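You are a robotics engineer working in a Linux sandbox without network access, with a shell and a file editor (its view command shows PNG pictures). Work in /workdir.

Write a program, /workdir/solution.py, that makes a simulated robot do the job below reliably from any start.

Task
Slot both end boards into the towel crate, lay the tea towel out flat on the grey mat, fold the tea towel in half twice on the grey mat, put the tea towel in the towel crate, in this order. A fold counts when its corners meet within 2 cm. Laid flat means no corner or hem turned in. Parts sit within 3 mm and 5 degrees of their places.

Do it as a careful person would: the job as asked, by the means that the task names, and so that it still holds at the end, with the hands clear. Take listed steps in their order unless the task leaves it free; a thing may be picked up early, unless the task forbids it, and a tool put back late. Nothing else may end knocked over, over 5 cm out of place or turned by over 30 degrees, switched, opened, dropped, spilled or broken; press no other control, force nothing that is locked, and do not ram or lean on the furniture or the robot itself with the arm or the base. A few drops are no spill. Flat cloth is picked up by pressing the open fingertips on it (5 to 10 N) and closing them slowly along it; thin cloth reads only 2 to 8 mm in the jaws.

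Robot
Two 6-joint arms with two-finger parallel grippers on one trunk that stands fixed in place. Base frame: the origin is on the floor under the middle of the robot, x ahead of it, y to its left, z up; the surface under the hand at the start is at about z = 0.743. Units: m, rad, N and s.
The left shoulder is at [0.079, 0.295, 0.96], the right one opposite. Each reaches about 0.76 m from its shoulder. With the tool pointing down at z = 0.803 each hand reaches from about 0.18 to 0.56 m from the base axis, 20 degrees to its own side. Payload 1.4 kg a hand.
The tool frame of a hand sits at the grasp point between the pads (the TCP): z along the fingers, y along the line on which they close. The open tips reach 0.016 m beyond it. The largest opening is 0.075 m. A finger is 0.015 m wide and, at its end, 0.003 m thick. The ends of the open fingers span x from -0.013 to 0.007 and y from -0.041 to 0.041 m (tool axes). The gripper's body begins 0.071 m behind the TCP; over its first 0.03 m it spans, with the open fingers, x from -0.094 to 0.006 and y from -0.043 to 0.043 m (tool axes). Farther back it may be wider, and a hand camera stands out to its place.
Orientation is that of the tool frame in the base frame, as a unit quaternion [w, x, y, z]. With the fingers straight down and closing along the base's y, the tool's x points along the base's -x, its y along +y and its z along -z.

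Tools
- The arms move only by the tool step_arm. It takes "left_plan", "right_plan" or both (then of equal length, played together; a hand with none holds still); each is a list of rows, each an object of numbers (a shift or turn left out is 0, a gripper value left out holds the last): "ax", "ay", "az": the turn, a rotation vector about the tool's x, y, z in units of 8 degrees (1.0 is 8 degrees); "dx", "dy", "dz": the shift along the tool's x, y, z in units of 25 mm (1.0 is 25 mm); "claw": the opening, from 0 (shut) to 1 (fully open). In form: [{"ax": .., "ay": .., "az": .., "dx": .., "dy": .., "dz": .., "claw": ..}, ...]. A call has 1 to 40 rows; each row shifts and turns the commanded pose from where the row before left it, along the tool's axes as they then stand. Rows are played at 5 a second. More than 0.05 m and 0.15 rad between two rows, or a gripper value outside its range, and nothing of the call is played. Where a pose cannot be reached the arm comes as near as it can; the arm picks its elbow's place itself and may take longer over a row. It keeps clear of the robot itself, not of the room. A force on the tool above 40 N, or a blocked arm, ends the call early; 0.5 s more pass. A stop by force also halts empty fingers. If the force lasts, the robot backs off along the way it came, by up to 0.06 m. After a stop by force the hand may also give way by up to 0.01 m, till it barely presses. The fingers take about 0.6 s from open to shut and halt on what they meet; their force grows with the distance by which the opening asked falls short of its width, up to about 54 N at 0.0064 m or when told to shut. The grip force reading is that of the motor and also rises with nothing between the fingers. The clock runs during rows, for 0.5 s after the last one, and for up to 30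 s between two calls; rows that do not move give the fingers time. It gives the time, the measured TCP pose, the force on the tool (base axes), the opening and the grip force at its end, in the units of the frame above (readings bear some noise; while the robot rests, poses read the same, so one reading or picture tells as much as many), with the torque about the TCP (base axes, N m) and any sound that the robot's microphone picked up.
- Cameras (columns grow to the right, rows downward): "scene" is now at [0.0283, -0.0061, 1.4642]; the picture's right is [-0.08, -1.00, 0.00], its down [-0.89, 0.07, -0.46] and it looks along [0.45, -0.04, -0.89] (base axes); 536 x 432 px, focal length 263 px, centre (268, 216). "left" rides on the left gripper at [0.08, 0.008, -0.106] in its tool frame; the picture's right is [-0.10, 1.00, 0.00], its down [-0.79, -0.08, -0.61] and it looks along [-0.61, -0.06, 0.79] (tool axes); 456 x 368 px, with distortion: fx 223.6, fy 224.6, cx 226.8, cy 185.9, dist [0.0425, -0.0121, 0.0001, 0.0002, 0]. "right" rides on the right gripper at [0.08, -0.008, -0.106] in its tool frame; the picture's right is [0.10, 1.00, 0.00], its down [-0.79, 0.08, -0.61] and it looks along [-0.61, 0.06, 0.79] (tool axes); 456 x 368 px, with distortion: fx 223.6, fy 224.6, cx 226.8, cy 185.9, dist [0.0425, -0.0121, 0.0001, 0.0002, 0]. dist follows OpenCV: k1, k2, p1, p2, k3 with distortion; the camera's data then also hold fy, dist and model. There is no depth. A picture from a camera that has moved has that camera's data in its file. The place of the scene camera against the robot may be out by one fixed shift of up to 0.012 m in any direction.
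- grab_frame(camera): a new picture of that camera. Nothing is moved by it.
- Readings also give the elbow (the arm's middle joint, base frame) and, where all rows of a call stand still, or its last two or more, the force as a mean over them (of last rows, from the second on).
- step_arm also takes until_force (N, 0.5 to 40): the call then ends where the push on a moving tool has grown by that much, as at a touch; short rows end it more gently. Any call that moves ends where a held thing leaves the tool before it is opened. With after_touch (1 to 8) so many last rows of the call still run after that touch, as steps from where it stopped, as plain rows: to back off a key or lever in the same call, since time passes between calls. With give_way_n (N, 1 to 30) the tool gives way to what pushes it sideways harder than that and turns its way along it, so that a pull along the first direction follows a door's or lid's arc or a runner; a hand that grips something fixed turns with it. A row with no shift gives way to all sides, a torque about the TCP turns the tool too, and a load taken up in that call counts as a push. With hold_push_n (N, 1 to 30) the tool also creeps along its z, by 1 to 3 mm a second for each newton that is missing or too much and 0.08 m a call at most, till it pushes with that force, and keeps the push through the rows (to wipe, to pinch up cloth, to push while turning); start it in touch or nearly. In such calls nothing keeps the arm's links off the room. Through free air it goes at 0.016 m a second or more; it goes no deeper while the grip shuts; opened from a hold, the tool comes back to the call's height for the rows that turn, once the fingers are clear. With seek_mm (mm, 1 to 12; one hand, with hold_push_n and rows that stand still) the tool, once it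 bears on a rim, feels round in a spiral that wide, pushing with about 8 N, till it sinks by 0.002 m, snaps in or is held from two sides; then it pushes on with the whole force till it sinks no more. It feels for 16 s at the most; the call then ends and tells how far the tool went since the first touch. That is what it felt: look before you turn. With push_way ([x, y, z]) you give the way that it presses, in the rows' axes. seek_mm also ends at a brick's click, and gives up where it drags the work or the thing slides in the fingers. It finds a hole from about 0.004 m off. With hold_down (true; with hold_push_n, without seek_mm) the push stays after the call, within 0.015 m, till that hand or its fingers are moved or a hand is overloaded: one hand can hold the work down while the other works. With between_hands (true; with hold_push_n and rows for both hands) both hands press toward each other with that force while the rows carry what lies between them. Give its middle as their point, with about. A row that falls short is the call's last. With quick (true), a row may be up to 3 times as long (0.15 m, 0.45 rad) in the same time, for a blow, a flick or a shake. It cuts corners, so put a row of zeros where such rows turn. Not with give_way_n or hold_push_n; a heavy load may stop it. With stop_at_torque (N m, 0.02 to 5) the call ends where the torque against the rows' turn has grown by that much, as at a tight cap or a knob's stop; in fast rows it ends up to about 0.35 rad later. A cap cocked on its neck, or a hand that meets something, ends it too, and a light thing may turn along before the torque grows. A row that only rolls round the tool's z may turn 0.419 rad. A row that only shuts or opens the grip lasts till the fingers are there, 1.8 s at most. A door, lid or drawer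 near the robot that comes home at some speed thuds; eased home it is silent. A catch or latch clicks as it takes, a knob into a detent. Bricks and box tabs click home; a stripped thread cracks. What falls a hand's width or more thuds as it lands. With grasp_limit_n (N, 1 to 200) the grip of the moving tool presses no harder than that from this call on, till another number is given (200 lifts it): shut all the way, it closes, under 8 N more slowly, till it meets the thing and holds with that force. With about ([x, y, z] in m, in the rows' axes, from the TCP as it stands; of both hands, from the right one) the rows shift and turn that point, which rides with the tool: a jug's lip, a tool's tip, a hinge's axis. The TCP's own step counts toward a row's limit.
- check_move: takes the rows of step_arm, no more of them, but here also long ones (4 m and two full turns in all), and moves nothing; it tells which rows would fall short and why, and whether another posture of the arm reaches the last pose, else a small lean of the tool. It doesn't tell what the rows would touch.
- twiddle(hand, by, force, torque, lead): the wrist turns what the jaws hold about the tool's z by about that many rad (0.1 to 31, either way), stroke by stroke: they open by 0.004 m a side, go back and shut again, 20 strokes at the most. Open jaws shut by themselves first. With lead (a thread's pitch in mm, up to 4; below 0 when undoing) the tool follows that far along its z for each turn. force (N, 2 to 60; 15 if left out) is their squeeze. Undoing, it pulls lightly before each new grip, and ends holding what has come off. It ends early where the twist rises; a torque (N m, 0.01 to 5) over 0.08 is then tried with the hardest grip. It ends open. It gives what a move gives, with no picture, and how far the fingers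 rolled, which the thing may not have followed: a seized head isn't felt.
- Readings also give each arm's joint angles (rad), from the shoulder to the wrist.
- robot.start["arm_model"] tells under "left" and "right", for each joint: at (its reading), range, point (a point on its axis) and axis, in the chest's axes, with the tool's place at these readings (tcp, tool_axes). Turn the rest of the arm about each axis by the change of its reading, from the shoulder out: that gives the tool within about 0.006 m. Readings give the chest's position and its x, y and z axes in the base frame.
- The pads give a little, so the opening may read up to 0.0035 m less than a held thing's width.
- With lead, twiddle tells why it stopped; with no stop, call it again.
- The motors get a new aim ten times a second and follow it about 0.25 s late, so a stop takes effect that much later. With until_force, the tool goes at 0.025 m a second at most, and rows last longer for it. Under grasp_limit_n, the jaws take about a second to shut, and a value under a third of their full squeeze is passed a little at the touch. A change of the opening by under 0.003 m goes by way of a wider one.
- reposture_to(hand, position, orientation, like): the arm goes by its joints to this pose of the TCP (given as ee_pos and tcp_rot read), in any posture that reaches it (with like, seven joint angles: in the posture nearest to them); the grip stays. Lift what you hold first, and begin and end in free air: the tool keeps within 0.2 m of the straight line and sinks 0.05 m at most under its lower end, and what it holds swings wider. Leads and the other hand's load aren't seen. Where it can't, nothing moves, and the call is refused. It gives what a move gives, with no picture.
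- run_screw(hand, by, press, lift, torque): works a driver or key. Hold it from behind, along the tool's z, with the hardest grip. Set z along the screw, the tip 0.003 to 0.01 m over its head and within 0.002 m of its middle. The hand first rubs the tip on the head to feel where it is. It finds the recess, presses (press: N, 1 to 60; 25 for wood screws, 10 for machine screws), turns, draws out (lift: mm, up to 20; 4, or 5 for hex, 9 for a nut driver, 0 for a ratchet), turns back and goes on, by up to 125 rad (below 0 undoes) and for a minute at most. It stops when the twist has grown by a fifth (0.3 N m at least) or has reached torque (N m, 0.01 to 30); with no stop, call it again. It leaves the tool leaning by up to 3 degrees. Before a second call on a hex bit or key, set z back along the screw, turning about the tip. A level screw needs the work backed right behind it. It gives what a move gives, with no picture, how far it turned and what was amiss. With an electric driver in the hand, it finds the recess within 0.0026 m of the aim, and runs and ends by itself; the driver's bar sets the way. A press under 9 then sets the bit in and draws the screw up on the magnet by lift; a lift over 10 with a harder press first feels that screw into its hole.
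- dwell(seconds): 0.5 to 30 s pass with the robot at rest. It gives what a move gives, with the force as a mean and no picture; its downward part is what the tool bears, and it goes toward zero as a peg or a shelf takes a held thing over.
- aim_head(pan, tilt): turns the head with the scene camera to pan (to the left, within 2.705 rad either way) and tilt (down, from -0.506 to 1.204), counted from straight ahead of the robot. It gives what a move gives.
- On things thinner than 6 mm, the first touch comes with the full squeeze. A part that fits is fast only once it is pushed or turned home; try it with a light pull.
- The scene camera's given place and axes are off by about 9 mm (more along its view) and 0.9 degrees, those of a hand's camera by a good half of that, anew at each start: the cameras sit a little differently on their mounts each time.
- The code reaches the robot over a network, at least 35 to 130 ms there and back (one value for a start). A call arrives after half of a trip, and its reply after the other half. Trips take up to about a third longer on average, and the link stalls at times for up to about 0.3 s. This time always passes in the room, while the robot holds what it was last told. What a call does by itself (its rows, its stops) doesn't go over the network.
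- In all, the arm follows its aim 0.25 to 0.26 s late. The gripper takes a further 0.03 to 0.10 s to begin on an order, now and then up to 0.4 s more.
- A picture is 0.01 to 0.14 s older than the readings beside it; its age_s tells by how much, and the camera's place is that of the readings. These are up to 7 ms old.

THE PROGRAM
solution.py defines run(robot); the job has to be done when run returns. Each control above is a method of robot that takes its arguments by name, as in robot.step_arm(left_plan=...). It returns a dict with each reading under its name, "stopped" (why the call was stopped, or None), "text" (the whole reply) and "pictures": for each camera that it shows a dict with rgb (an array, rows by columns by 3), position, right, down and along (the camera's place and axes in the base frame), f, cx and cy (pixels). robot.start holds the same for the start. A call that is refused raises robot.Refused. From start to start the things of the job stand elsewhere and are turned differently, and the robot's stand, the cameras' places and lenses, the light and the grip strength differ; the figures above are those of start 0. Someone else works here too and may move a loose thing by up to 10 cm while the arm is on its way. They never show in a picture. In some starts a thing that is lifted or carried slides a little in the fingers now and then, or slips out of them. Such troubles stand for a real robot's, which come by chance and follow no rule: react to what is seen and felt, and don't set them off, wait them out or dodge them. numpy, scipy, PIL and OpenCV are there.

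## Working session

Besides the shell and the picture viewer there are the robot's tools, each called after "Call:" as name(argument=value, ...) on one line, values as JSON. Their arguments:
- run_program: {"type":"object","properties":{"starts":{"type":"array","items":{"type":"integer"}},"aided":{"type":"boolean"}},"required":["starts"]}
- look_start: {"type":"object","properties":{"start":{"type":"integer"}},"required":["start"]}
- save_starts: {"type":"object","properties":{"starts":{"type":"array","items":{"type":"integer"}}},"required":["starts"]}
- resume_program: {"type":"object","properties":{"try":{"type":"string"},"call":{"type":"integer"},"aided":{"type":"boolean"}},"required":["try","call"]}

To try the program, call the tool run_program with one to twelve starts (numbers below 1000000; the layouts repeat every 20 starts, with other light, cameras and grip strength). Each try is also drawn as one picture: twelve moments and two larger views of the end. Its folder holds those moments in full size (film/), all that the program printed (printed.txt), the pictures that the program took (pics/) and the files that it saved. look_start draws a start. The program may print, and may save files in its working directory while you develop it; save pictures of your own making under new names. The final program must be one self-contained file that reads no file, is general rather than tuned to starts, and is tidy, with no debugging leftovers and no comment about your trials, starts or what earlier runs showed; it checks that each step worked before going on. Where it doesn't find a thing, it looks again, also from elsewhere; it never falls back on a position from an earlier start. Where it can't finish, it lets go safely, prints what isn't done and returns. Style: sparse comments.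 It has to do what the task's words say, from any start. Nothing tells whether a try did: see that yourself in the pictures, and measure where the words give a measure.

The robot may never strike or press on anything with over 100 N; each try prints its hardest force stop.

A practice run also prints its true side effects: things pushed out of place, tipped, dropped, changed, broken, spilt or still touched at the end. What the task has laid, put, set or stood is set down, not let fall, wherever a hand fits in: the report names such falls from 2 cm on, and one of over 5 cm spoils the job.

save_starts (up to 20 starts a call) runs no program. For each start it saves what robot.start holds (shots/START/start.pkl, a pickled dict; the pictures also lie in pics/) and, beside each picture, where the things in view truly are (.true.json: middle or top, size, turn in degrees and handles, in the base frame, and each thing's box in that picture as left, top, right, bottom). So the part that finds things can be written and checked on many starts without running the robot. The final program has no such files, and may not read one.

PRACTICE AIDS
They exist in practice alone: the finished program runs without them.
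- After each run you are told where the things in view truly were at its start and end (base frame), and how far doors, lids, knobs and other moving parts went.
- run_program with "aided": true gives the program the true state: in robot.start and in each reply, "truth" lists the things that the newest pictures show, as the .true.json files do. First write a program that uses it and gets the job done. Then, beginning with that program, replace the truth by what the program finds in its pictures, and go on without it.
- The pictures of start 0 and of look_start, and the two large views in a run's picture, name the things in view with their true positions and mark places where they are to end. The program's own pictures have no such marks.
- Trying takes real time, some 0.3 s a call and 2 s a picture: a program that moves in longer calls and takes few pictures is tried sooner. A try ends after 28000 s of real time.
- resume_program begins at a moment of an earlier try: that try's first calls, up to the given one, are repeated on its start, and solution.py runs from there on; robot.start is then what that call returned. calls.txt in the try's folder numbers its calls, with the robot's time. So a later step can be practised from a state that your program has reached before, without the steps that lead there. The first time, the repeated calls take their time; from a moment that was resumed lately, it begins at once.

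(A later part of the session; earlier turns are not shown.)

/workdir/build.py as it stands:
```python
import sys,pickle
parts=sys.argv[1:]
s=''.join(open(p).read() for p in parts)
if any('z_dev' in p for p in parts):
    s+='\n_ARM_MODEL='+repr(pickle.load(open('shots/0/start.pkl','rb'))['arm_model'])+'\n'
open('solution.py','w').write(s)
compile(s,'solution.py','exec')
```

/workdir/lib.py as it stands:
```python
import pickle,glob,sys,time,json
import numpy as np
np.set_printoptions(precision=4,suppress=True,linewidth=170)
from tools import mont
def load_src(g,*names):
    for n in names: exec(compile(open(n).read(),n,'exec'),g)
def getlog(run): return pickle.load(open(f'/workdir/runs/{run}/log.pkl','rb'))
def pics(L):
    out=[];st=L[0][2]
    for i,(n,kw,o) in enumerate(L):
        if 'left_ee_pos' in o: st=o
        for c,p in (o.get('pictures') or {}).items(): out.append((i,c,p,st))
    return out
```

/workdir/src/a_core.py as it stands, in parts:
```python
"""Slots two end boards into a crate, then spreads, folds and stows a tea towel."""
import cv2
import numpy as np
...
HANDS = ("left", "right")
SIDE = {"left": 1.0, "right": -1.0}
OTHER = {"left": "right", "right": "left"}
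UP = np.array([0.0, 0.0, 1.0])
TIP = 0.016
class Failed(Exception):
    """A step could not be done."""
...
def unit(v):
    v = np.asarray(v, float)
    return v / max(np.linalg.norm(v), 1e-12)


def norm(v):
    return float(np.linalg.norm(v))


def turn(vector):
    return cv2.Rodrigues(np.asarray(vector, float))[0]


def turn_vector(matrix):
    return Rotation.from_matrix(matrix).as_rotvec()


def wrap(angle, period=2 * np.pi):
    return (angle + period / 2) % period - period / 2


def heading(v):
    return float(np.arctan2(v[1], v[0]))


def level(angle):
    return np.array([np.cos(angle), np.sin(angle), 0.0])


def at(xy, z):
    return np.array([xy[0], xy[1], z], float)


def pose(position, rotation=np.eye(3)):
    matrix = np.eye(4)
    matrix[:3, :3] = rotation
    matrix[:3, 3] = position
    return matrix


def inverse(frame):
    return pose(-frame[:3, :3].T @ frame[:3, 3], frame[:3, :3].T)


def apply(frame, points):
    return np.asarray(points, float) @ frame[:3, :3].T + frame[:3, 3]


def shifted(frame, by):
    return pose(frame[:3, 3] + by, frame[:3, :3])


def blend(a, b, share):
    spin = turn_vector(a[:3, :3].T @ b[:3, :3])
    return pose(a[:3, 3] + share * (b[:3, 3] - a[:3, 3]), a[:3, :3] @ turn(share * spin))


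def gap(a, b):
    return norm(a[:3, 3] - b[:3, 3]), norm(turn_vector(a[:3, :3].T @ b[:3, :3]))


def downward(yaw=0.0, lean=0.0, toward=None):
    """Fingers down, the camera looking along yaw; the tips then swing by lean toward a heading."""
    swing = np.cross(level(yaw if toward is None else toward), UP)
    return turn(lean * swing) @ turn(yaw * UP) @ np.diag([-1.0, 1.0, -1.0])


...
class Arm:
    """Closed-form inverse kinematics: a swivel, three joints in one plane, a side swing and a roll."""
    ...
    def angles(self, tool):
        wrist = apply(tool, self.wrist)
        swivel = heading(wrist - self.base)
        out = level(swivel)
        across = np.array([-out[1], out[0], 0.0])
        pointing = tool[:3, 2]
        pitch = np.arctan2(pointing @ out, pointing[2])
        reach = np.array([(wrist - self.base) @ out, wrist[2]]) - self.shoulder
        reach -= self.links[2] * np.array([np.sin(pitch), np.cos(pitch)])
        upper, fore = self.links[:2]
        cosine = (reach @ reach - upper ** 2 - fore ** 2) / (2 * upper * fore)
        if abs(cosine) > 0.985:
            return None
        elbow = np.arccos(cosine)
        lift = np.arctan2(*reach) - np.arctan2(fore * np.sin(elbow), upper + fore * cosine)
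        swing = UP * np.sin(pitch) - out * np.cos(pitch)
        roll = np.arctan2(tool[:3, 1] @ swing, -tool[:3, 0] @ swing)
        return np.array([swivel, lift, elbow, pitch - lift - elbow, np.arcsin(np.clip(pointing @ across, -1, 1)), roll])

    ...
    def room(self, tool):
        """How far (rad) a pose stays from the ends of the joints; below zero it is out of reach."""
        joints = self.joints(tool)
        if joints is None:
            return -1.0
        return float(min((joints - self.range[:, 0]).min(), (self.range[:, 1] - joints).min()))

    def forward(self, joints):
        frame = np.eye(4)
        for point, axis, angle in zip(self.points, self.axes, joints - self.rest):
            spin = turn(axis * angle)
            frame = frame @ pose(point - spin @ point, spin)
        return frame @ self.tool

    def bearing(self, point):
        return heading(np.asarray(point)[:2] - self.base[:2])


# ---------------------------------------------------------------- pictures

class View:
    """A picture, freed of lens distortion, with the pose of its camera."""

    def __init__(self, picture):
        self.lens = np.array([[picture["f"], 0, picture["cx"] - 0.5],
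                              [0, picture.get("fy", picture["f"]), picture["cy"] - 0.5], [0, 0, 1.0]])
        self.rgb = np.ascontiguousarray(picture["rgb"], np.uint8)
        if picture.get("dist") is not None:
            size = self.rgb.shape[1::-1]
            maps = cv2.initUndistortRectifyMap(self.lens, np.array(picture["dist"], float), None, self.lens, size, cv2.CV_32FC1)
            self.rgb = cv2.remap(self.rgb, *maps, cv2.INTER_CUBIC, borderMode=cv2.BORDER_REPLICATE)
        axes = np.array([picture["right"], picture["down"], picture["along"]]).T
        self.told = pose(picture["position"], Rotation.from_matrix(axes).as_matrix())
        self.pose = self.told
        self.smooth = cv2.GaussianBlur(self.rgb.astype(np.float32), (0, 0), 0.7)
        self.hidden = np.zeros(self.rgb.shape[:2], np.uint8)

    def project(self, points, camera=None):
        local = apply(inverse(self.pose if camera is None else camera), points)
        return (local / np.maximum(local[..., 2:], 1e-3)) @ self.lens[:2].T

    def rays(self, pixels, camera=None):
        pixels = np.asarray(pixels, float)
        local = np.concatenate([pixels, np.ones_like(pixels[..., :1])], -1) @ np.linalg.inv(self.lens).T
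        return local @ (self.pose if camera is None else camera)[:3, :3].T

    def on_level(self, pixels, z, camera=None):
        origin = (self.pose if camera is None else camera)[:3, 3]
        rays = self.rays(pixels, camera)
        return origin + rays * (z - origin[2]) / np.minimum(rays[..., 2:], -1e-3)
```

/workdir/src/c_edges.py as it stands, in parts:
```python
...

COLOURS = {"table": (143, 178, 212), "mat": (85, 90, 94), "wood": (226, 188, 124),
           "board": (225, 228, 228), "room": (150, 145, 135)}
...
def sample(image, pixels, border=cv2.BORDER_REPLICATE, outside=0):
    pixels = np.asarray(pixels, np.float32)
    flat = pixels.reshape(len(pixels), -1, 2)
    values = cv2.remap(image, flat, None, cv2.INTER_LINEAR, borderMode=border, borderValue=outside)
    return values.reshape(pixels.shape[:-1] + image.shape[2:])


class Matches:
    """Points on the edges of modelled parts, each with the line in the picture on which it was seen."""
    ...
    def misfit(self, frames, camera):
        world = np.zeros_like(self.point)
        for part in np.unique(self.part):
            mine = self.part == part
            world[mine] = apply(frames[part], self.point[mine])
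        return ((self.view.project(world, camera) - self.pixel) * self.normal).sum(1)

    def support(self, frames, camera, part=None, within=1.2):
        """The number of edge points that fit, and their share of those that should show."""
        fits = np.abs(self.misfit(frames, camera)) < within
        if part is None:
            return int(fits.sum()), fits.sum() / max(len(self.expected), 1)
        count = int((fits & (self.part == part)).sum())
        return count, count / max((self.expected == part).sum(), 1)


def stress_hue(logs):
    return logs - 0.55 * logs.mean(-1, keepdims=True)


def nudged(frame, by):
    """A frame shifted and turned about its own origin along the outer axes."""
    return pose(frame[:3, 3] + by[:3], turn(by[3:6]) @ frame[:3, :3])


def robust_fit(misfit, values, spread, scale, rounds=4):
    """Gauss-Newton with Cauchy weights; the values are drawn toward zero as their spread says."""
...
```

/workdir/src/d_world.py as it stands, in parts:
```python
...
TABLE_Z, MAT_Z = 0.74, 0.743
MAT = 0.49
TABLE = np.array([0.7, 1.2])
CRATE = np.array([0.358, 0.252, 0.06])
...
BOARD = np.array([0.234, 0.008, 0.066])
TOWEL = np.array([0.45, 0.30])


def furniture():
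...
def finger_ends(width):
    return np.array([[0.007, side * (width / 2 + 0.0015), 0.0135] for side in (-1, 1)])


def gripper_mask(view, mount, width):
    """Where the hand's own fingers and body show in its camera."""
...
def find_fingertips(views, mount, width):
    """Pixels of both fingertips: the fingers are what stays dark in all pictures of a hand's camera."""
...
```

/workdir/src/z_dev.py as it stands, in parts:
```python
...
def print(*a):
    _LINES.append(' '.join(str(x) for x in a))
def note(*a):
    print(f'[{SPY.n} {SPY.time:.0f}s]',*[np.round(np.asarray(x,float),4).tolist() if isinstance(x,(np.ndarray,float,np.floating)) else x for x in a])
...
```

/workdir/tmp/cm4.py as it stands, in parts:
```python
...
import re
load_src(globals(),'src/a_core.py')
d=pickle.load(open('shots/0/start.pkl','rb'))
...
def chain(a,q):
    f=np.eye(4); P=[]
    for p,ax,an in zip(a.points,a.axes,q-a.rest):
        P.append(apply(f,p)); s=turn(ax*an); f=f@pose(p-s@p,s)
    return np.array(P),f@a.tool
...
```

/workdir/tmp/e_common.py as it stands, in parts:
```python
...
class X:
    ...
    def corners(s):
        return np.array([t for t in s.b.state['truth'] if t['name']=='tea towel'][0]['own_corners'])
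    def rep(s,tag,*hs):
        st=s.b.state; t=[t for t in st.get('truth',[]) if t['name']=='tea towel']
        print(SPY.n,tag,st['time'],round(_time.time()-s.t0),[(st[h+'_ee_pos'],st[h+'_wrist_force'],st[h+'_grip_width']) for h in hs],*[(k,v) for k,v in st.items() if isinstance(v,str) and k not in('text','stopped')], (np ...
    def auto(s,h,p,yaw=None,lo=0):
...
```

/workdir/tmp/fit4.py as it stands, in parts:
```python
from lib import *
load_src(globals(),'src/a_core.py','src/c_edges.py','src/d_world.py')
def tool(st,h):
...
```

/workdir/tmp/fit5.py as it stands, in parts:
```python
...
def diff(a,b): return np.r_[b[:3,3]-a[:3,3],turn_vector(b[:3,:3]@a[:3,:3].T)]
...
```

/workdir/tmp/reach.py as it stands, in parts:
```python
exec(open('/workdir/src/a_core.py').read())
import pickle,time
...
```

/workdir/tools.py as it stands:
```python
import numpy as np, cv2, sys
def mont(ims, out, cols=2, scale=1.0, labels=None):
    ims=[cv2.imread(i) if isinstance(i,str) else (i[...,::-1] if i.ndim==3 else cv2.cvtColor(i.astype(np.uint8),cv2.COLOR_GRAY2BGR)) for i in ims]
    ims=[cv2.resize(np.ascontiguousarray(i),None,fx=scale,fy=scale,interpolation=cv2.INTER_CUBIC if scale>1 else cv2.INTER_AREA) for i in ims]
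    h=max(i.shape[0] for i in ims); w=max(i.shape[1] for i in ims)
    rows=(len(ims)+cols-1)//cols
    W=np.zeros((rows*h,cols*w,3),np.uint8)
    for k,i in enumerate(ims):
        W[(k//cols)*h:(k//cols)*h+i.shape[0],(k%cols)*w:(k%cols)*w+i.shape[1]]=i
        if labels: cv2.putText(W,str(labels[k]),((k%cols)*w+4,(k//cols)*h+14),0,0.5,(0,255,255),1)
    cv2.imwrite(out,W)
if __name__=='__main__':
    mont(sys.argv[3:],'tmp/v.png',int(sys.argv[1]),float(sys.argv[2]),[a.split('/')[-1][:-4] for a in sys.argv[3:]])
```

View /workdir/tmp/v.png

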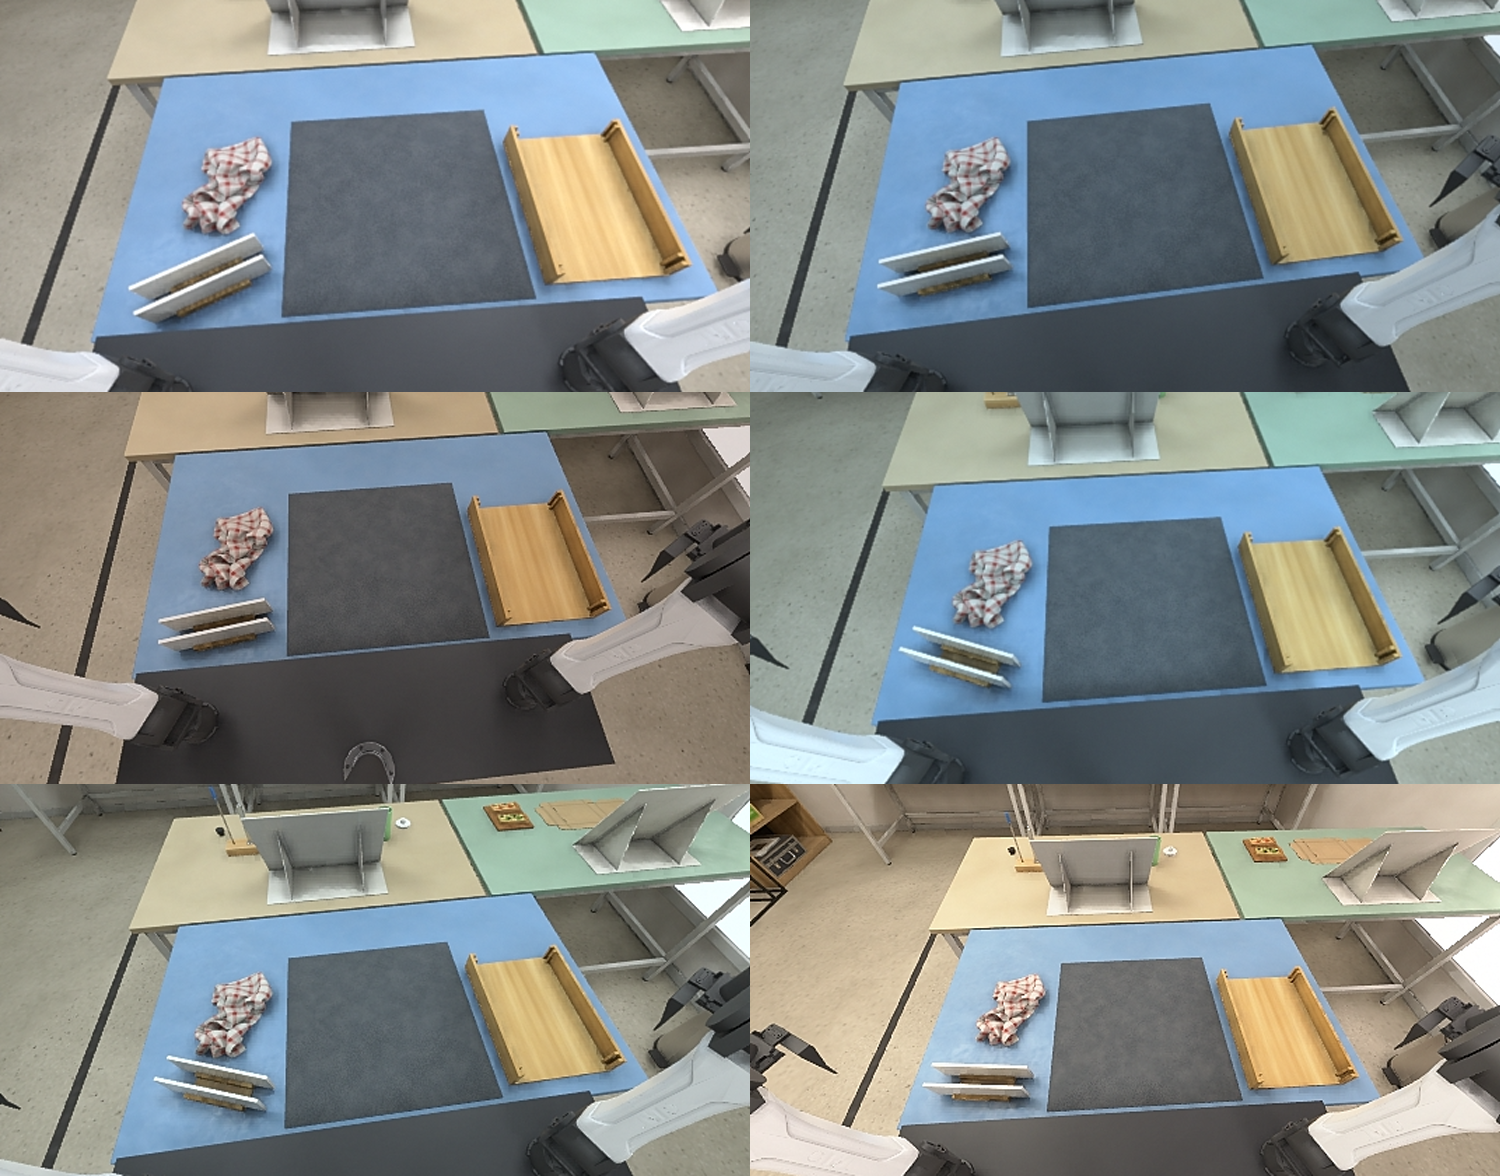

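```bash
cd /workdir && python3 - <<'EOF'
s=open('src/a_core.py').read()
old=s[s.index("    def forward(self, joints):"):s.index("    def bearing(self, point):")]
new='''    def chain(self, joints):
        """The places and axes of the joints, and the pose of the tool."""
        frame, points, axes = np.eye(4), [], []
        for point, axis, angle in zip(self.points, self.axes, joints - self.rest):
            points.append(apply(frame, point))
            axes.append(frame[:3, :3] @ axis)
            spin = turn(axis * angle)
            frame = frame @ pose(point - spin @ point, spin)
        return np.array(points), np.array(axes), frame @ self.tool

    def forward(self, joints):
        return self.chain(joints)[2]

    def balls(self, tool, width):
        """Balls (x, y, z, radius) that cover the hand and then the forearm."""
        joints = self.chain(self.joints(tool))[0]
        hand = np.array([(0, 0, 0, 0.014 + 0.4 * width), (-0.02, 0, -0.04, 0.033 + 0.4 * width), (-0.044, 0, -0.085, 0.055),
                         (-0.044, 0, -0.135, 0.048), (0.035, 0, -0.12, 0.025), (0.087, 0, -0.113, 0.03)])
        centres = np.vstack([apply(tool, hand[:, :3]), joints[4], np.linspace(joints[3], joints[2], 5)])
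        return np.c_[centres, np.r_[hand[:, 3], np.full(6, 0.057)]]

    def off_trunk(self, balls):
        """How far the balls stay from the trunk and from the arm's own column."""
        trunk = np.linalg.norm(np.maximum(np.abs(balls[:, :2]) - (0.145, 0.07), 0), axis=1) - np.minimum(balls[:, 3], 0.045)
        above = np.maximum(balls[:7, 2] - self.shoulder[1], 0)
        column = np.linalg.norm(np.c_[balls[:7, :2] - self.base[:2], above], axis=1) - balls[:7, 3] - 0.075
        return float(min(trunk.min(), column.min()))

'''
s=s.replace(old,new)
s=s.replace('''        return heading(np.asarray(point)[:2] - self.base[:2])
''','''        return heading(np.asarray(point)[:2] - self.base[:2])


def apart(balls, others):
    """The gap between two sets of balls; leading axes broadcast."""
    a, b = balls[..., :, None, :], others[..., None, :, :]
    return (np.linalg.norm(a[..., :3] - b[..., :3], axis=-1) - a[..., 3] - b[..., 3]).min((-1, -2))


class Drift:
    """A Kalman filter for how far a hand lies from its readings: tool, joint zeros, sag and arm base."""

    def __init__(self, arm):
        self.arm = arm
        self.values = np.r_[-0.0007, 0, -0.0018, np.zeros(9), np.radians([-1.2, -0.6, -1.9, -5.7]), 0.002, 0, -0.003, 0, -0.015, 0]
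        spread = np.r_[0.0006, 0.0006, 0.0015, np.radians([0.4, 0.4, 0.4, 0.7, 0.7, 0.7, 2, 2, 2, 1, 1, 1, 1.5]),
                       0.014, 0.012, 0.003, 0.006, 0.006, 0.015]
        self.doubt = np.diag(spread ** 2)
        self.noise = np.diag(np.r_[np.full(3, 0.0007), np.full(3, 0.002)] ** 2)

    def slopes(self, told):
        joints = self.arm.joints(told)
        if joints is None:
            raise Failed("a pose is out of reach")
        points, axes, _ = self.arm.chain(joints)
        swings = np.c_[np.cross(axes, told[:3, 3] - points), axes].T
        levers = np.cross(axes, apply(told, (-0.044, 0, -0.1)) - points)[:, 2]
        base = np.eye(6)
        base[:3, 3:] = np.cross(np.eye(3), told[:3, 3] - self.arm.base).T
        return np.hstack([np.kron(np.eye(2), told[:3, :3]), swings, (swings * levers)[:, 1:5], base])

    def true(self, told):
        return nudged(told, self.slopes(told) @ self.values)

    def told(self, true):
        guess = nudged(true, -self.slopes(true) @ self.values)
        return nudged(true, -self.slopes(guess) @ self.values)

    def covariance(self, told):
        slopes = self.slopes(told)
        return slopes @ self.doubt @ slopes.T + self.noise

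    def learn(self, told, change, left_over):
        """Takes in that the hand was found off by change, with that covariance left over."""
        before = self.covariance(told)
        gain = self.doubt @ self.slopes(told).T @ np.linalg.inv(before)
        self.values = self.values + gain @ change
        self.doubt = self.doubt - gain @ (before - left_over) @ gain.T
''')
s=s.replace('''def blend(a, b, share):''','''def nudged(frame, by):
    """A frame shifted and turned about its own origin along the outer axes."""
    return pose(frame[:3, 3] + by[:3], turn(by[3:6]) @ frame[:3, :3])


def blend(a, b, share):''')
s=s.replace("if abs(cosine) > 0.985:","if abs(cosine) > 0.999:")
s=s.replace("return float(min((joints - self.range[:, 0]).min(), (self.range[:, 1] - joints).min()))","return float(min((joints - self.range[:, 0]).min(), (self.range[:, 1] - joints).min(), (joints[2] - 0.3) / 3))")
open('src/a_core.py','w').write(s)
s=open('src/c_edges.py').read()
s=s[:s.index("def nudged(frame, by):")]+'''def robust_fit(misfit, values, scale, rounds=4):
    """Gauss-Newton with Cauchy weights for values that are a priori standard normal; also gives their covariance."""
    errors, identity = misfit(values), np.eye(len(values))
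    slopes = np.array([(misfit(values + 0.01 * step) - errors) / 0.01 for step in identity]).T
    for _ in range(rounds):
        weighted = slopes.T * (0.25 / (scale ** 2 + errors ** 2))
        doubt = np.linalg.inv(weighted @ slopes + identity)
        values = values - doubt @ (weighted @ errors + values)
        errors = misfit(values)
    return values, doubt


def align(view, boxes, arrange, count, parts, reaches):
    """Fits count values; arrange turns them into the frames of the parts and the pose of the camera."""
    values = np.zeros(count)
    for reach in reaches:
        frames, camera = arrange(values)
        matches = Matches(view, boxes, frames, reach, parts, camera)
        values, doubt = robust_fit(lambda v: matches.misfit(*arrange(v)), values, reach / 5)
    return values, doubt, matches
'''
open('src/c_edges.py','w').write(s)
EOF
cat > src/b_motion.py <<'EOF'


# ---------------------------------------------------------------- motion

OPENING = 0.075
CRUISE = 0.92


class Halted(Failed):
    """A move ended before its last row."""


def row_between(a, b):
    step = inverse(a) @ b
    values = np.r_[step[:3, 3] / 0.025, turn_vector(step[:3, :3]) / np.radians(8)]
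    return {key: round(float(value), 5) for key, value in zip(("dx", "dy", "dz", "ax", "ay", "az"), values)}


def paced(paths, speed, spin):
    """Resamples the hands' paths together into one pose a row."""
    legs = max(map(len, paths.values())) - 1
    paths = {hand: path + path[-1:] * (legs + 1 - len(path)) for hand, path in paths.items()}
    seconds = [max(max(np.divide(gap(*path[leg:leg + 2]), (speed, spin))) for path in paths.values()) + 1e-6 for leg in range(legs)]
    clock = np.r_[0, np.cumsum(seconds)]
    places = np.interp(np.linspace(0, clock[-1], int(5 * clock[-1]) + 2)[1:], clock, np.arange(legs + 1)).clip(0, legs - 1e-9)
    return {hand: [blend(*path[int(place):int(place) + 2], place % 1) for place in places] for hand, path in paths.items()}


class Body:
    """The robot, moved through true poses in the base frame."""

    def __init__(self, robot):
        self.robot = robot
        self.state = robot.start
        chest = pose(self.state["chest position"], np.array(self.state["chest axes"]).T)
        self.arms = {hand: Arm(robot.start["arm_model"][hand], chest) for hand in HANDS}
        self.drift = {hand: Drift(arm) for hand, arm in self.arms.items()}

    def told(self, hand):
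        w, x, y, z = self.state[hand + "_tcp_rot"]
        return pose(self.state[hand + "_ee_pos"], Rotation.from_quat([x, y, z, w]).as_matrix())

    def tool(self, hand):
        return self.drift[hand].true(self.told(hand))

    def width(self, hand):
        return self.state[hand + "_grip_width"]

    def force(self, hand):
        return np.array(self.state[hand + "_wrist_force"])

    def look(self, camera):
        return View(self.robot.grab_frame(camera=camera)["pictures"][camera])

    def play(self, rows, **options):
        """Plays rows of step_arm and returns why they ended early, if they did."""
        try:
            self.state = self.robot.step_arm(**{hand + "_plan": plan for hand, plan in rows.items()}, **options)
        except self.robot.Refused as refusal:
            raise Failed(f"a move was refused: {refusal}") from refusal
        return self.state["stopped"] or next((key for key in self.state if "out of reach" in key), None)

    def jaws(self, widths, **options):
        self.play({hand: [{"claw": width / OPENING}, {}] for hand, width in widths.items()}, **options)

    def follow(self, paths, speed=0.2, spin=0.6, width=None, **options):
        """Leads the hands together through their lists of poses."""
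        paths = paced({hand: [self.tool(hand), *path] for hand, path in paths.items()}, speed, spin)
        rows = {}
        for hand, path in paths.items():
            aims = [self.told(hand), *map(self.drift[hand].told, path)]
            rows[hand] = [row_between(a, b) for a, b in zip(aims, aims[1:])]
            if width is not None:
                rows[hand][0]["claw"] = width / OPENING
        for first in range(0, len(aims) - 1, 40):
            reason = self.play({hand: plan[first:first + 40] for hand, plan in rows.items()}, **options)
            if reason:
                raise Halted(reason)

    def move(self, hand, *path, **options):
        self.follow({hand: path}, **options)

    def shift(self, hands, by, **options):
        self.follow({hand: [shifted(self.tool(hand), by)] for hand in hands}, **options)

    def settle(self, goals, within=0.0012):
        """Takes up what the soft joints have left of the way."""
        for _ in range(3):
            astray = {hand: [goal] for hand, goal in goals.items() if np.dot(gap(self.tool(hand), goal), (1, 0.05)) > within}
            if not astray:
                return
            self.follow(astray, speed=0.1)

    def in_reach(self, hand, goal, about=(0, 0, 0)):
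        """The pose, leaned outward about a point of the tool as far as the arm needs."""
        arm, point = self.arms[hand], apply(goal, about)
        swing = np.cross(level(arm.bearing(point)), UP)
        for lean in np.radians(np.arange(0, 110, 2)):
            rotation = turn(lean * swing) @ goal[:3, :3]
            leaned = pose(point - rotation @ about, rotation)
            if arm.room(leaned) > 0.1:
                return leaned
        raise Failed(f"the {hand} hand cannot reach {point.round(2)}")

    def risen(self, hand, tool):
        return self.in_reach(hand, shifted(tool, UP * (CRUISE - tool[2, 3]))) if tool[2, 3] < CRUISE else tool

    def waiting(self, hand, swivel=0.0):
        angle = SIDE[hand] * swivel
        return pose(at(self.arms[hand].base + 0.29 * level(angle), 0.97), downward(angle))

    def route(self, hand, *stops):
        """Joint-wise from stop to stop, kept at the cruising height."""
        arm = self.arms[hand]
        joints = [arm.joints(stop) for stop in stops]
        between = [arm.forward(q) for a, b in zip(joints, joints[1:]) for q in np.linspace(a, b, 12 // (len(stops) - 1) + 1)[1:]]
        return [self.risen(hand, tool) if tool[2, 3] < CRUISE - 0.01 else tool for tool in between]

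    def clearance(self, paths):
        """The least gap of the arms to each other and to the trunk along paths of equal length."""
        balls = {hand: np.array([self.arms[hand].balls(tool, self.width(hand)) for tool in paths.get(hand, [self.tool(hand)])])
                 for hand in HANDS}
        trunk = min(self.arms[hand].off_trunk(step) for hand in paths for step in balls[hand])
        return min(trunk, float(apart(*balls.values()).min()))

    def travel(self, goals, width=None, speed=0.22):
        """Up, across and down to the goals, by the first way that keeps the arms clear."""
        starts = {hand: self.risen(hand, self.tool(hand)) for hand in goals}
        ends = {hand: self.risen(hand, goal) for hand, goal in goals.items()}
        enough = min(0.015, self.clearance({hand: [starts[hand], ends[hand]] for hand in goals}) - 0.004)
        ways = []
        for detours, late in itertools.product(((), HANDS[:1], HANDS[1:], HANDS), (None, *HANDS)):
            paths = {}
            for hand in goals:
                route = self.route(hand, starts[hand], *[self.waiting(hand)] * (hand in detours), ends[hand])
                paths[hand] = [starts[hand]] * 8 + route if hand == late else [starts[hand]] + route + route[-1:] * 7
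            ways.append((self.clearance(paths), paths))
            if ways[-1][0] > enough:
                break
        room, paths = max(ways, key=lambda way: way[0])
        if room < enough - 0.02:
            raise Failed("the arms have no clear way")
        self.follow({hand: path + [goals[hand]] for hand, path in paths.items()}, speed=speed, spin=0.68, width=width)

    def park(self, hands=HANDS):
        goals = {hand: self.waiting(hand, 1.1) for hand in hands}
        goals = {hand: goal for hand, goal in goals.items() if gap(self.tool(hand), goal)[0] > 0.06}
        if goals:
            self.travel(goals)
EOF
sed -i 's/^import cv2$/import itertools\n\nimport cv2/' src/a_core.py
cat > tmp/t1.py <<'EOF'
from lib import *
load_src(globals(),'src/a_core.py','src/c_edges.py','src/d_world.py')
for s in (0,6,9,13,16,19):
    P=pics(getlog(f'007_start{s}'))
    v=View([p for p in P if p[1]=='scene'][1][2])
    pts=np.array([[.78,.3,.74],[.78,-.4,.74],[.4,.47,.74],[.45,-.07,.74],[.25,.1,.74],[.62,-.25,.74],[.4,-.47,.748]])
    c=sample(cv2.blur(v.smooth,(5,5)),v.project(pts)); print(s,c.round().astype(int).tolist())
EOF
./py tmp/t1.py
```

```text
0 [[144, 181, 224], [148, 191, 238], [139, 177, 220], [101, 109, 118], [90, 98, 106], [106, 114, 123], [252, 216, 153]]
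6 [[122, 166, 212], [116, 163, 211], [118, 163, 209], [78, 92, 103], [70, 83, 93], [77, 91, 102], [189, 171, 120]]
9 [[128, 150, 175], [122, 147, 174], [127, 150, 175], [83, 83, 85], [78, 78, 79], [84, 84, 85], [192, 148, 91]]
13 [[119, 168, 215], [121, 175, 226], [120, 168, 212], [84, 102, 114], [79, 96, 107], [86, 103, 114], [207, 194, 137]]
16 [[137, 177, 212], [131, 174, 212], [134, 175, 211], [91, 101, 106], [79, 88, 93], [89, 99, 104], [216, 187, 125]]
19 [[167, 195, 218], [151, 182, 210], [177, 206, 227], [111, 111, 110], [98, 98, 97], [106, 106, 105], [241, 198, 129]]
```

```bash
cd /workdir && cat >> src/d_world.py <<'EOF'


def largest(mask):
    labels, count = ndimage.label(mask)
    return labels == np.bincount(labels.ravel())[1:].argmax() + 1 if count else np.zeros(mask.shape, bool)


def disc(radius):
    return cv2.getStructuringElement(cv2.MORPH_ELLIPSE, (2 * int(radius) + 1,) * 2)


def morph(mask, operation, radius):
    return cv2.morphologyEx(mask.astype(np.uint8), operation, disc(radius)) > 0


def hull(mask):
    return cv2.fillConvexPoly(np.zeros(mask.shape, np.uint8), cv2.convexHull(cv2.findNonZero(mask.astype(np.uint8))), 1) > 0


def wooden(rgb):
    return (rgb[..., 1] > 1.25 * rgb[..., 2]) & (rgb[..., 0] > 50)


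def reddish(rgb):
    return (rgb[..., 0] > 1.17 * rgb[..., 1] + 5) & (rgb[..., 1] < 1.17 * rgb[..., 2])


class Chart:
    """A picture redrawn as seen from straight above; rows run along x and columns along y."""

    def __init__(self, view, z, centre, size, step):
        self.z, self.step = z, step
        self.origin = np.asarray(centre)[:2] - np.asarray(size) / 2
        cells = np.stack(np.indices(np.int32(np.broadcast_to(size, 2) / step)), -1)
        self.points = self.point(cells)
        self.pixels = view.project(self.points).clip(-9, 9999)
        self.rgb = sample(view.smooth, self.pixels)
        self.seen = sample(view.hidden, self.pixels, cv2.BORDER_CONSTANT, 1) == 0

    def point(self, cells):
        xy = self.origin + self.step * np.asarray(cells, float)
        return np.concatenate([xy, np.full_like(xy[..., :1], self.z)], -1)

    def cell(self, points):
        return (np.asarray(points)[..., :2] - self.origin) / self.step

    def frame(self, mask, area, z=TABLE_Z):
        """The frame of the rectangle round a region of about that area, its x along the longer side."""
        if not 0.5 < mask.sum() * self.step ** 2 / area < 1.6:
            return None
        corners = cv2.boxPoints(cv2.minAreaRect(np.float32(self.points[mask][:, :2])))
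        side = max(np.diff(corners[:3], axis=0), key=norm)
        return pose(at(corners.mean(0), z), turn(UP * wrap(heading(side), np.pi)))


class World:
    """Where the things are, and pictures whose cameras have been placed against them."""

    SLIDING = np.array([1, 1, 0, 0, 0, 4.0])

    def __init__(self, body):
        self.body = body
        self.boxes = furniture()
        self.frames = {}
        self.head = np.eye(4)
        self.mount = {}

    def refine(self, view, loose, reaches, sway=np.zeros((6, 6)), fixed=(), mount=np.eye(4)):
        """Fits loose parts (with the spread of each freedom) and the camera (with the root of its covariance)."""
        carrier = view.pose @ inverse(mount)

        def arrange(values):
            frames = dict(self.frames)
            for part, by in zip(loose, values[6:].reshape(-1, 6)):
                by = by * loose[part]
                frames[part] = frames[part] @ pose(by[:3], turn(by[3:]))
            return frames, nudged(carrier, sway @ values[:6]) @ mount

        boxes = [box for box in self.boxes if box.part in self.frames]
        values, doubt, matches = align(view, boxes, arrange, 6 + 6 * len(loose), (*loose, *fixed), reaches)
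        return Fit(*arrange(values), sway @ values[:6], sway @ doubt[:6, :6] @ sway.T, matches)

    def survey(self):
        """Finds the table, the mat and the crate, and sets the scene camera right against them."""
        self.body.park()
        for pan, tilt in ((0.0, 1.1), (-0.2, 1.0), (0.2, 1.0), (0.0, 1.2)):
            self.body.state = self.body.robot.aim_head(pan=pan, tilt=tilt)
            if self.find_furniture(self.body.look("scene")):
                return
        raise Failed("the mat and the crate are not to be seen")

    def find_furniture(self, view):
        rgb = Chart(view, TABLE_Z, (0.55, 0), (0.9, 1.6), 0.004).rgb + 4
        blueness = np.log(rgb[..., 2] / rgb[..., 0])
        blue = largest(morph((blueness > np.percentile(blueness, 90) - 0.14) & (rgb[..., 2] > 100), cv2.MORPH_OPEN, 1))
        if not blue.any():
            return False
        view.smooth *= np.float32(COLOURS["table"] / np.median(rgb[blue] - 4, axis=0))
        low, high = (Chart(view, z, (0.55, 0), (0.9, 1.6), 0.004) for z in (TABLE_Z, TABLE_Z + 0.035))
        table = hull(blue)
        dark = largest(morph(table & (low.rgb.max(2) < 135) & ~wooden(low.rgb), cv2.MORPH_OPEN, 2))
        wood = largest(morph(wooden(high.rgb) & morph(table, cv2.MORPH_DILATE, 2), cv2.MORPH_OPEN, 4))
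        found = {"table": low.frame(table, TABLE.prod()), "mat": low.frame(dark, MAT ** 2), "crate": high.frame(wood, CRATE[:2].prod())}
        if any(frame is None for frame in found.values()):
            return False
        self.frames.update(found)
        fit = self.refine(view, dict.fromkeys(found, 0.03 * self.SLIDING), (14, 7, 3, 2), np.diag([0.008] * 3 + [0.012] * 3))
        self.frames, self.head = fit.frames, inverse(view.told) @ fit.camera
        return min(fit.share("mat"), fit.share("crate")) > 0.4

    def cover_arms(self, view, hands):
        for hand in hands:
            for *centre, radius in self.body.arms[hand].balls(self.body.tool(hand), self.body.width(hand)):
                ring = centre + 1.1 * radius * OCTAHEDRON
                if apply(inverse(view.pose), ring)[:, 2].min() > 0.01:
                    cv2.fillConvexPoly(view.hidden, cv2.convexHull(np.int32(view.project(ring).clip(-3000, 3000))), 1)

    def within(self, part, points, half):
        return (np.abs(apply(inverse(self.frames[part]), points)[..., :2]) < half).all(-1)

    def balance(self, view):
        """Takes the colour cast out of a picture by the mat and the table in it."""
        pixels = np.stack(np.meshgrid(*(np.arange(2, n, 6) for n in view.rgb.shape[1::-1])), -1).reshape(-1, 2)
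        pixels = pixels[view.hidden[pixels[:, 1], pixels[:, 0]] == 0]
        points = view.on_level(pixels, TABLE_Z)
        expected = np.where(self.within("mat", points, MAT / 2)[:, None], COLOURS["mat"], COLOURS["table"])
        gains = np.log(expected / (view.smooth[pixels[:, 1], pixels[:, 0]] + 1))[self.within("table", points, TABLE / 2)]
        gain = np.zeros(3)
        for radius in (0.4, 0.2, 0.12):
            near = np.abs(gains - gain).max(1, initial=0) < radius
            if near.sum() > 30:
                gain = np.median(gains[near], axis=0)
        view.smooth *= np.float32(np.exp(gain))

    def overview(self):
        view = self.body.look("scene")
        view.pose = view.told @ self.head
        self.cover_arms(view, HANDS)
        self.balance(view)
        return view

    def peek(self, hand):
        return self.place(hand, self.body.look(hand), self.body.told(hand), self.body.width(hand), [OTHER[hand]])

    def place(self, hand, view, told, width, others=()):
        """Finds where a hand's camera was from the furniture it shows, and lets the arm learn from that."""
        drift, mount = self.body.drift[hand], self.mount[hand]
        view.pose = drift.true(told) @ mount
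        view.hidden = gripper_mask(view, mount, width)
        self.cover_arms(view, others)
        self.balance(view)
        uncovered = view.hidden
        view.hidden = uncovered | morph(reddish(view.smooth), cv2.MORPH_DILATE, 14)
        fit = self.refine(view, {"crate": 0.002 * self.SLIDING}, (22, 11, 5, 3, 2)[2 * drift.settled:],
                          np.linalg.cholesky(drift.covariance(told)), ("mat", "table"), mount)
        view.hidden = uncovered
        if fit.count() > 50 and fit.share() > 0.45:
            drift.learn(told, fit.change, fit.doubt)
            view.pose = fit.camera
        return view

    def calibrate(self):
        """Shows each hand's camera the mat from several postures."""
        body, shots = self.body, {hand: [] for hand in HANDS}
        stances = [(0.33, 0.30, 0.97, -0.2, 0.0), (0.50, 0.27, 0.92, -1.3, 0.2), (0.42, 0.17, 0.92, 0.8, 0.0),
                   (0.36, 0.19, 0.92, -1.6, 0.1), (0.50, 0.17, 0.92, -0.2, 0.3), (0.40, 0.42, 0.92, 0.0, 0.0), (0.5, 0.44, 0.92, 0.0, 0.0)]
        for number, (x, y, z, yaw, lean) in enumerate(stances):
            body.travel({hand: body.in_reach(hand, pose((x, SIDE[hand] * y, z), downward(SIDE[hand] * yaw, lean, -0.6 * SIDE[hand])))
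                         for hand in HANDS}, width=OPENING)
            for hand in HANDS:
                shots[hand].append((body.look(hand), body.told(hand), body.width(hand)))
            if number >= 4 and all([self.find_mount(hand, shots[hand]) for hand in HANDS]):
                break
        for hand in HANDS:
            for shot in shots[hand]:
                self.place(hand, *shot)
            body.drift[hand].settled = True

    def find_mount(self, hand, shots):
        view, told, width = shots[0]
        mount = self.mount[hand] = inverse(told) @ view.told
        tips = find_fingertips([shot[0] for shot in shots], mount, width)
        if tips is None:
            return False
        spread = np.repeat([0.005, 0.008], 3)
        fit = optimize.least_squares(
            lambda v: np.r_[(view.project(finger_ends(width), nudged(mount, v * spread)) - tips).ravel() / 0.3, v], np.zeros(6))
        if fit.cost < 20:
            self.mount[hand] = nudged(mount, fit.x * spread)
        return fit.cost < 20
EOF
python3 - <<'EOF'
s=open('/workdir/src/c_edges.py').read()
s+='''

class Fit:
    """Fitted frames and camera, with how well the picture bears them out."""

    def __init__(self, frames, camera, change, doubt, matches):
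        self.frames, self.camera, self.change, self.doubt = frames, camera, change, doubt
        self.expected = matches.expected
        self.fitting = matches.part[np.abs(matches.misfit(frames, camera)) < 1.2]

    def count(self, part=None):
        return len(self.fitting) if part is None else int((self.fitting == part).sum())

    def share(self, part=None):
        return self.count(part) / max(len(self.expected) if part is None else (self.expected == part).sum(), 1)
'''
a=s.index("\n    def support(self"); b=s.index("\n\ndef stress_hue")
s=s[:a]+s[b:]
s=s.replace('"table": (143, 178, 212), "mat": (85, 90, 94)','"table": (140, 176, 212), "mat": (88, 95, 101)')
open('/workdir/src/c_edges.py','w').write(s)
s=open('/workdir/src/d_world.py').read()
s=s.replace("TOWEL = np.array([0.45, 0.30])\n","TOWEL = np.array([0.45, 0.30])\nBALL = np.array([unit(way) for way in itertools.product((-1, 0, 1), repeat=3)])\n").replace("OCTAHEDRON","BALL")
open('/workdir/src/d_world.py','w').write(s)
s=open('/workdir/src/a_core.py').read()
s=s.replace("        self.arm = arm\n        self.values","        self.arm = arm\n        self.settled = False\n        self.values")
open('/workdir/src/a_core.py','w').write(s)
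EOF
cat > tmp/x_common.py <<'EOF'

r=np.radians
PINCH=np.array([0.004,0,TIP])
def tip_pose(p,R): return pose(p-R@PINCH,R)
def mm(a): return np.int32(np.round(np.array(a)*1000)).tolist()
class X:
    def __init__(s,robot):
        s.b=Body(robot); s.w=World(s.b); s.robot=robot
    def towel(s): return [t for t in SPY.truth if t['name']=='tea towel'][0]
    def corners(s): return np.array(s.towel()['own_corners'])
    def tip(s,h): return apply(s.b.tool(h),PINCH)
    def rep(s,tag,*hs):
        note(tag,*[(h[0],mm(s.tip(h)),s.b.force(h).tolist(),s.b.width(h)) for h in hs],mm(s.corners()),s.towel()['lies_open'])
    def A(s,h,p,yaw=None,lean=0,toward=None):
        yaw=s.b.arms[h].bearing(p) if yaw is None else yaw
        return s.b.in_reach(h,tip_pose(np.array(p,float),downward(yaw,lean,toward)),PINCH)
    def stance(s,h,p,yaws,pref=0.):
        a=s.b.arms[h]; best=None; o=s.b.arms[OTHER[h]].balls(s.b.tool(OTHER[h]),0.01)
        for yaw in yaws:
            for lean in r(np.arange(-25,41,5)):
                T=tip_pose(p,downward(yaw,lean))
                if min(a.room(T),a.room(shifted(T,UP*.06)))<0.06: continue
                B=a.balls(T,.04)
                c=abs(lean-pref)+50*max(0,.015-a.off_trunk(B))+50*max(0,.01-apart(B,o))+0.1*abs(a.joints(T)[5])
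                if best is None or c<best[0]: best=(c,T)
        return best[1] if best else s.A(h,p)
    def pinch(s,goals,width=0.04,push=6,look=True):
        b=s.b
        b.travel({h:shifted(T,UP*.06) for h,T in goals.items()},width=width)
        if look:
            for h in goals: s.w.peek(h)
        G={h:shifted(T,UP*.008) for h,T in goals.items()}
        b.follow({h:[T] for h,T in G.items()},speed=0.08); b.settle(G)
        st=b.play({h:[{}]*7+[{'claw':c} for c in np.linspace(width/OPENING,0,7)[1:]] for h in goals},hold_push_n=push)
        if st: note('stopped',st); b.jaws({h:0 for h in goals})
        s.rep('pinch',*goals)
        b.shift(goals,UP*.03,speed=.08); s.rep('lifted',*goals)
        if look:
            for h in goals: b.look(h)
        return all(b.width(h)>0.0008 for h in goals)
    def carry(s,paths,**k):
        try: s.b.follow(paths,**k)
        except Halted as e: note('HALT',e); s.b.follow({h:p[-1:] for h,p in paths.items()},**k)
    def drop(s,*hs):
        s.b.jaws({h:.04 for h in hs}); s.b.follow({h:[s.b.in_reach(h,shifted(s.b.tool(h),UP*.08))] for h in hs})
    def stretch(s,log=False):
        b=s.b; base=None
        for k in range(40):
            d=unit(s.tip('left')-s.tip('right')); d0=norm(s.tip('left')-s.tip('right'))
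            b.follow({h:[shifted(b.tool(h),d*SIDE[h]*.006)] for h in HANDS})
            f=[-b.force(h)@d*SIDE[h] for h in HANDS]; d1=norm(s.tip('left')-s.tip('right'))
            note('stretch',round(d1,4),round(d1-d0,4),np.array(f),[b.width(h) for h in HANDS])
            if k and (d1-d0<.006 or abs(sum(f))>24) or d1>.54: return d1
EOF
cat > tmp/x1.py <<'EOF'

def run(robot):
    x=X(robot); b=x.b; w=x.w; A=x.A
    w.survey(); note({k:(mm(f[:3,3]),round(np.degrees(heading(f[:3,0])),1)) for k,f in w.frames.items()})
    w.calibrate(); note('cal')
    # truth in the world frame
    W=w.frames['mat']@pose([0,0,0],turn(UP*(wrap(heading(w.frames['mat'][:3,0]),np.pi/2)-heading(w.frames['mat'][:3,0]))))@pose([-.445,.07,-.74])
    c0=x.corners; x.corners=lambda:apply(W,c0())
    def take(h,k,inward,d=.025,yaws=None):
        for t in range(3):
            p=at(x.corners()[k]+(d+.008*t)*unit(at(inward,0)),.745)
            if x.pinch({h:x.stance(h,p,yaws or [heading(inward)+j*np.pi/2 for j in range(4)])}): return
        raise Failed('pinch')
    take('left',1,[1,.4,0])
    x.carry({'left':[A('left',[.45,.28,1.0],0),A('left',[.47,.26,1.2],-.3),A('left',[.47,0,1.2]),A('left',[.45,-.1,1.2])]}); x.rep('hang','left'); b.look('scene')
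    x.carry({'left':[A('left',[.43,-.1+.35*k,1.15-.36*k]) for k in np.linspace(0,1,6)]},speed=.15); x.rep('laid','left'); b.look('scene')
    c=x.corners(); i=np.linalg.norm(c-x.tip('left'),axis=1).argmax()
    take('right',i,x.tip('left')-c[i])
    def lay(half,x0=.56,top=1.08):
        x.carry({h:[A(h,[.42,-.07+SIDE[h]*half,.95],-SIDE[h]*.8),A(h,[.5,-.07+SIDE[h]*half,top+.04],-SIDE[h]*.8)] for h in HANDS})
        half=x.stretch()/2-.004; x.rep('hang',*HANDS); b.look('scene')
        x.carry({h:[A(h,[.6,-.07+SIDE[h]*half,top+.02],-SIDE[h]*.8)]+[A(h,[.6-.34*k,-.07+SIDE[h]*half,top-.04-(top-.81)*min(1,1.1*k)],-SIDE[h]*.8) for k in np.linspace(0,1,8)] for h in HANDS},speed=.14); x.rep('laid',*HANDS); b.look('scene')
    lay(.22)
    x.drop('right'); b.park(['right']); b.look('scene')
    c=x.corners(); j=min((0,2),key=lambda k:c[k,1])
    take('right',j,np.array(x.towel()['centre'])-c[j])
    lay(.18)
    x.drop(*HANDS); b.park(); b.look('scene'); x.rep('free')
    for rnd in range(2):
        c=x.corners(); far=np.argsort(-c[:,0])[:2]; far=far[np.argsort(-c[far,1])]
        x.pinch({h:x.stance(h,at(c[k]+.022*level(-SIDE[h]*r(135)),.745),[-SIDE[h]*r(45)]) for h,k in zip(HANDS,far)},width=.03)
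        lay(.19)
        b.follow({h:[shifted(b.tool(h),UP*(.75-x.tip(h)[2]))] for h in HANDS}); b.look('left'); b.look('right')
        x.drop(*HANDS); b.look('left'); b.look('right'); b.park(); b.look('scene'); x.rep('free')
EOF
cat > mk <<'EOF'
#!/bin/bash
cd /workdir; python3 build.py src/a_core.py src/b_motion.py src/c_edges.py src/d_world.py "$@" src/z_dev.py
EOF
chmod +x mk; ./mk tmp/x_common.py tmp/x1.py
cat > tmp/t1.py <<'EOF'
from lib import *
load_src(globals(),'src/a_core.py','src/b_motion.py','src/c_edges.py','src/d_world.py')
class R: pass
for s in (0,6,9,13,16,19):
    L=getlog(f'007_start{s}'); P=pics(L); R.start=L[0][2]
    v=View([p for p in P if p[1]=='scene'][1][2]); b=Body(R); w=World(b); t=time.time()
    print(w.find_furniture(v),{k:((f[:3,3]*1000).round().tolist(),round(float(np.degrees(heading(f[:3,0]))),1)) for k,f in w.frames.items()},w.head[:3,3],time.time()-t)
def sa(**k): print({a:len(v) for a,v in k.items()}); return R.start
R.step_arm=sa; t=time.time(); b.park(); print(time.time()-t)
EOF
./py tmp/t1.py
```

```text
True {'table': ([524.0, -96.0, 740.0], 87.5), 'mat': ([444.0, -82.0, 740.0], -90.8), 'crate': ([400.0, -477.0, 740.0], -0.7)} [0.002  0.0074 0.0136] 0.2686903476715088
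True {'table': ([549.0, -78.0, 740.0], -92.4), 'mat': ([447.0, -72.0, 740.0], 0.2), 'crate': ([409.0, -467.0, 740.0], 0.2)} [0.0018 0.0013 0.0055] 0.19333791732788086
True {'table': ([521.0, -66.0, 740.0], -92.6), 'mat': ([451.0, -61.0, 740.0], -89.9), 'crate': ([412.0, -456.0, 740.0], 0.1)} [-0.0014  0.0003 -0.0053] 0.24805831909179688
True {'table': ([524.0, -83.0, 740.0], -92.1), 'mat': ([440.0, -79.0, 740.0], -89.4), 'crate': ([405.0, -474.0, 740.0], 0.6)} [-0.0002 -0.0006 -0.0031] 0.3444783687591553
True {'table': ([550.0, -88.0, 740.0], -91.1), 'mat': ([455.0, -74.0, 740.0], 0.6), 'crate': ([421.0, -470.0, 740.0], 0.7)} [0.0008 0.0047 0.0078] 0.22301411628723145
True {'table': ([548.0, -80.0, 740.0], -90.7), 'mat': ([457.0, -62.0, 740.0], 90.4), 'crate': ([419.0, -457.0, 740.0], 0.5)} [-0.0004  0.0042  0.0062] 0.34703779220581055
{'left_plan': 13, 'right_plan': 13}
0.12316465377807617
```

```bash
cd /workdir && sed -i 's/TABLE = np.array(\[0.7, 1.2\])/TABLE = np.array([1.2, 0.7])/' src/d_world.py && ./py tmp/t1.py && ./mk tmp/x_common.py tmp/x1.py
```

```text
True {'table': ([543.0, -83.0, 740.0], 89.1), 'mat': ([448.0, -82.0, 740.0], -90.9), 'crate': ([403.0, -477.0, 740.0], -1.1)} [0.003  0.0103 0.0154] 0.13908815383911133
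True {'table': ([545.0, -70.0, 740.0], -90.3), 'mat': ([453.0, -71.0, 740.0], 0.0), 'crate': ([415.0, -466.0, 740.0], -0.2)} [0.0025 0.003  0.0079] 0.13381433486938477
True {'table': ([555.0, -57.0, 740.0], -90.1), 'mat': ([458.0, -59.0, 740.0], -90.1), 'crate': ([418.0, -454.0, 740.0], -0.4)} [-0.0003  0.0047 -0.0026] 0.12074637413024902
True {'table': ([537.0, -76.0, 740.0], -89.8), 'mat': ([445.0, -77.0, 740.0], -89.5), 'crate': ([410.0, -473.0, 740.0], 0.2)} [ 0.0006  0.0018 -0.0018] 0.19349455833435059
True {'table': ([556.0, -71.0, 740.0], -89.6), 'mat': ([462.0, -74.0, 740.0], 0.5), 'crate': ([426.0, -469.0, 740.0], 0.2)} [0.0022 0.0073 0.0097] 0.18967843055725098
True {'table': ([558.0, -60.0, 740.0], -89.8), 'mat': ([463.0, -62.0, 740.0], 90.2), 'crate': ([425.0, -458.0, 740.0], -0.0)} [0.0011 0.0073 0.0082] 0.17240118980407715
{'left_plan': 13, 'right_plan': 13}
0.05931901931762695
```

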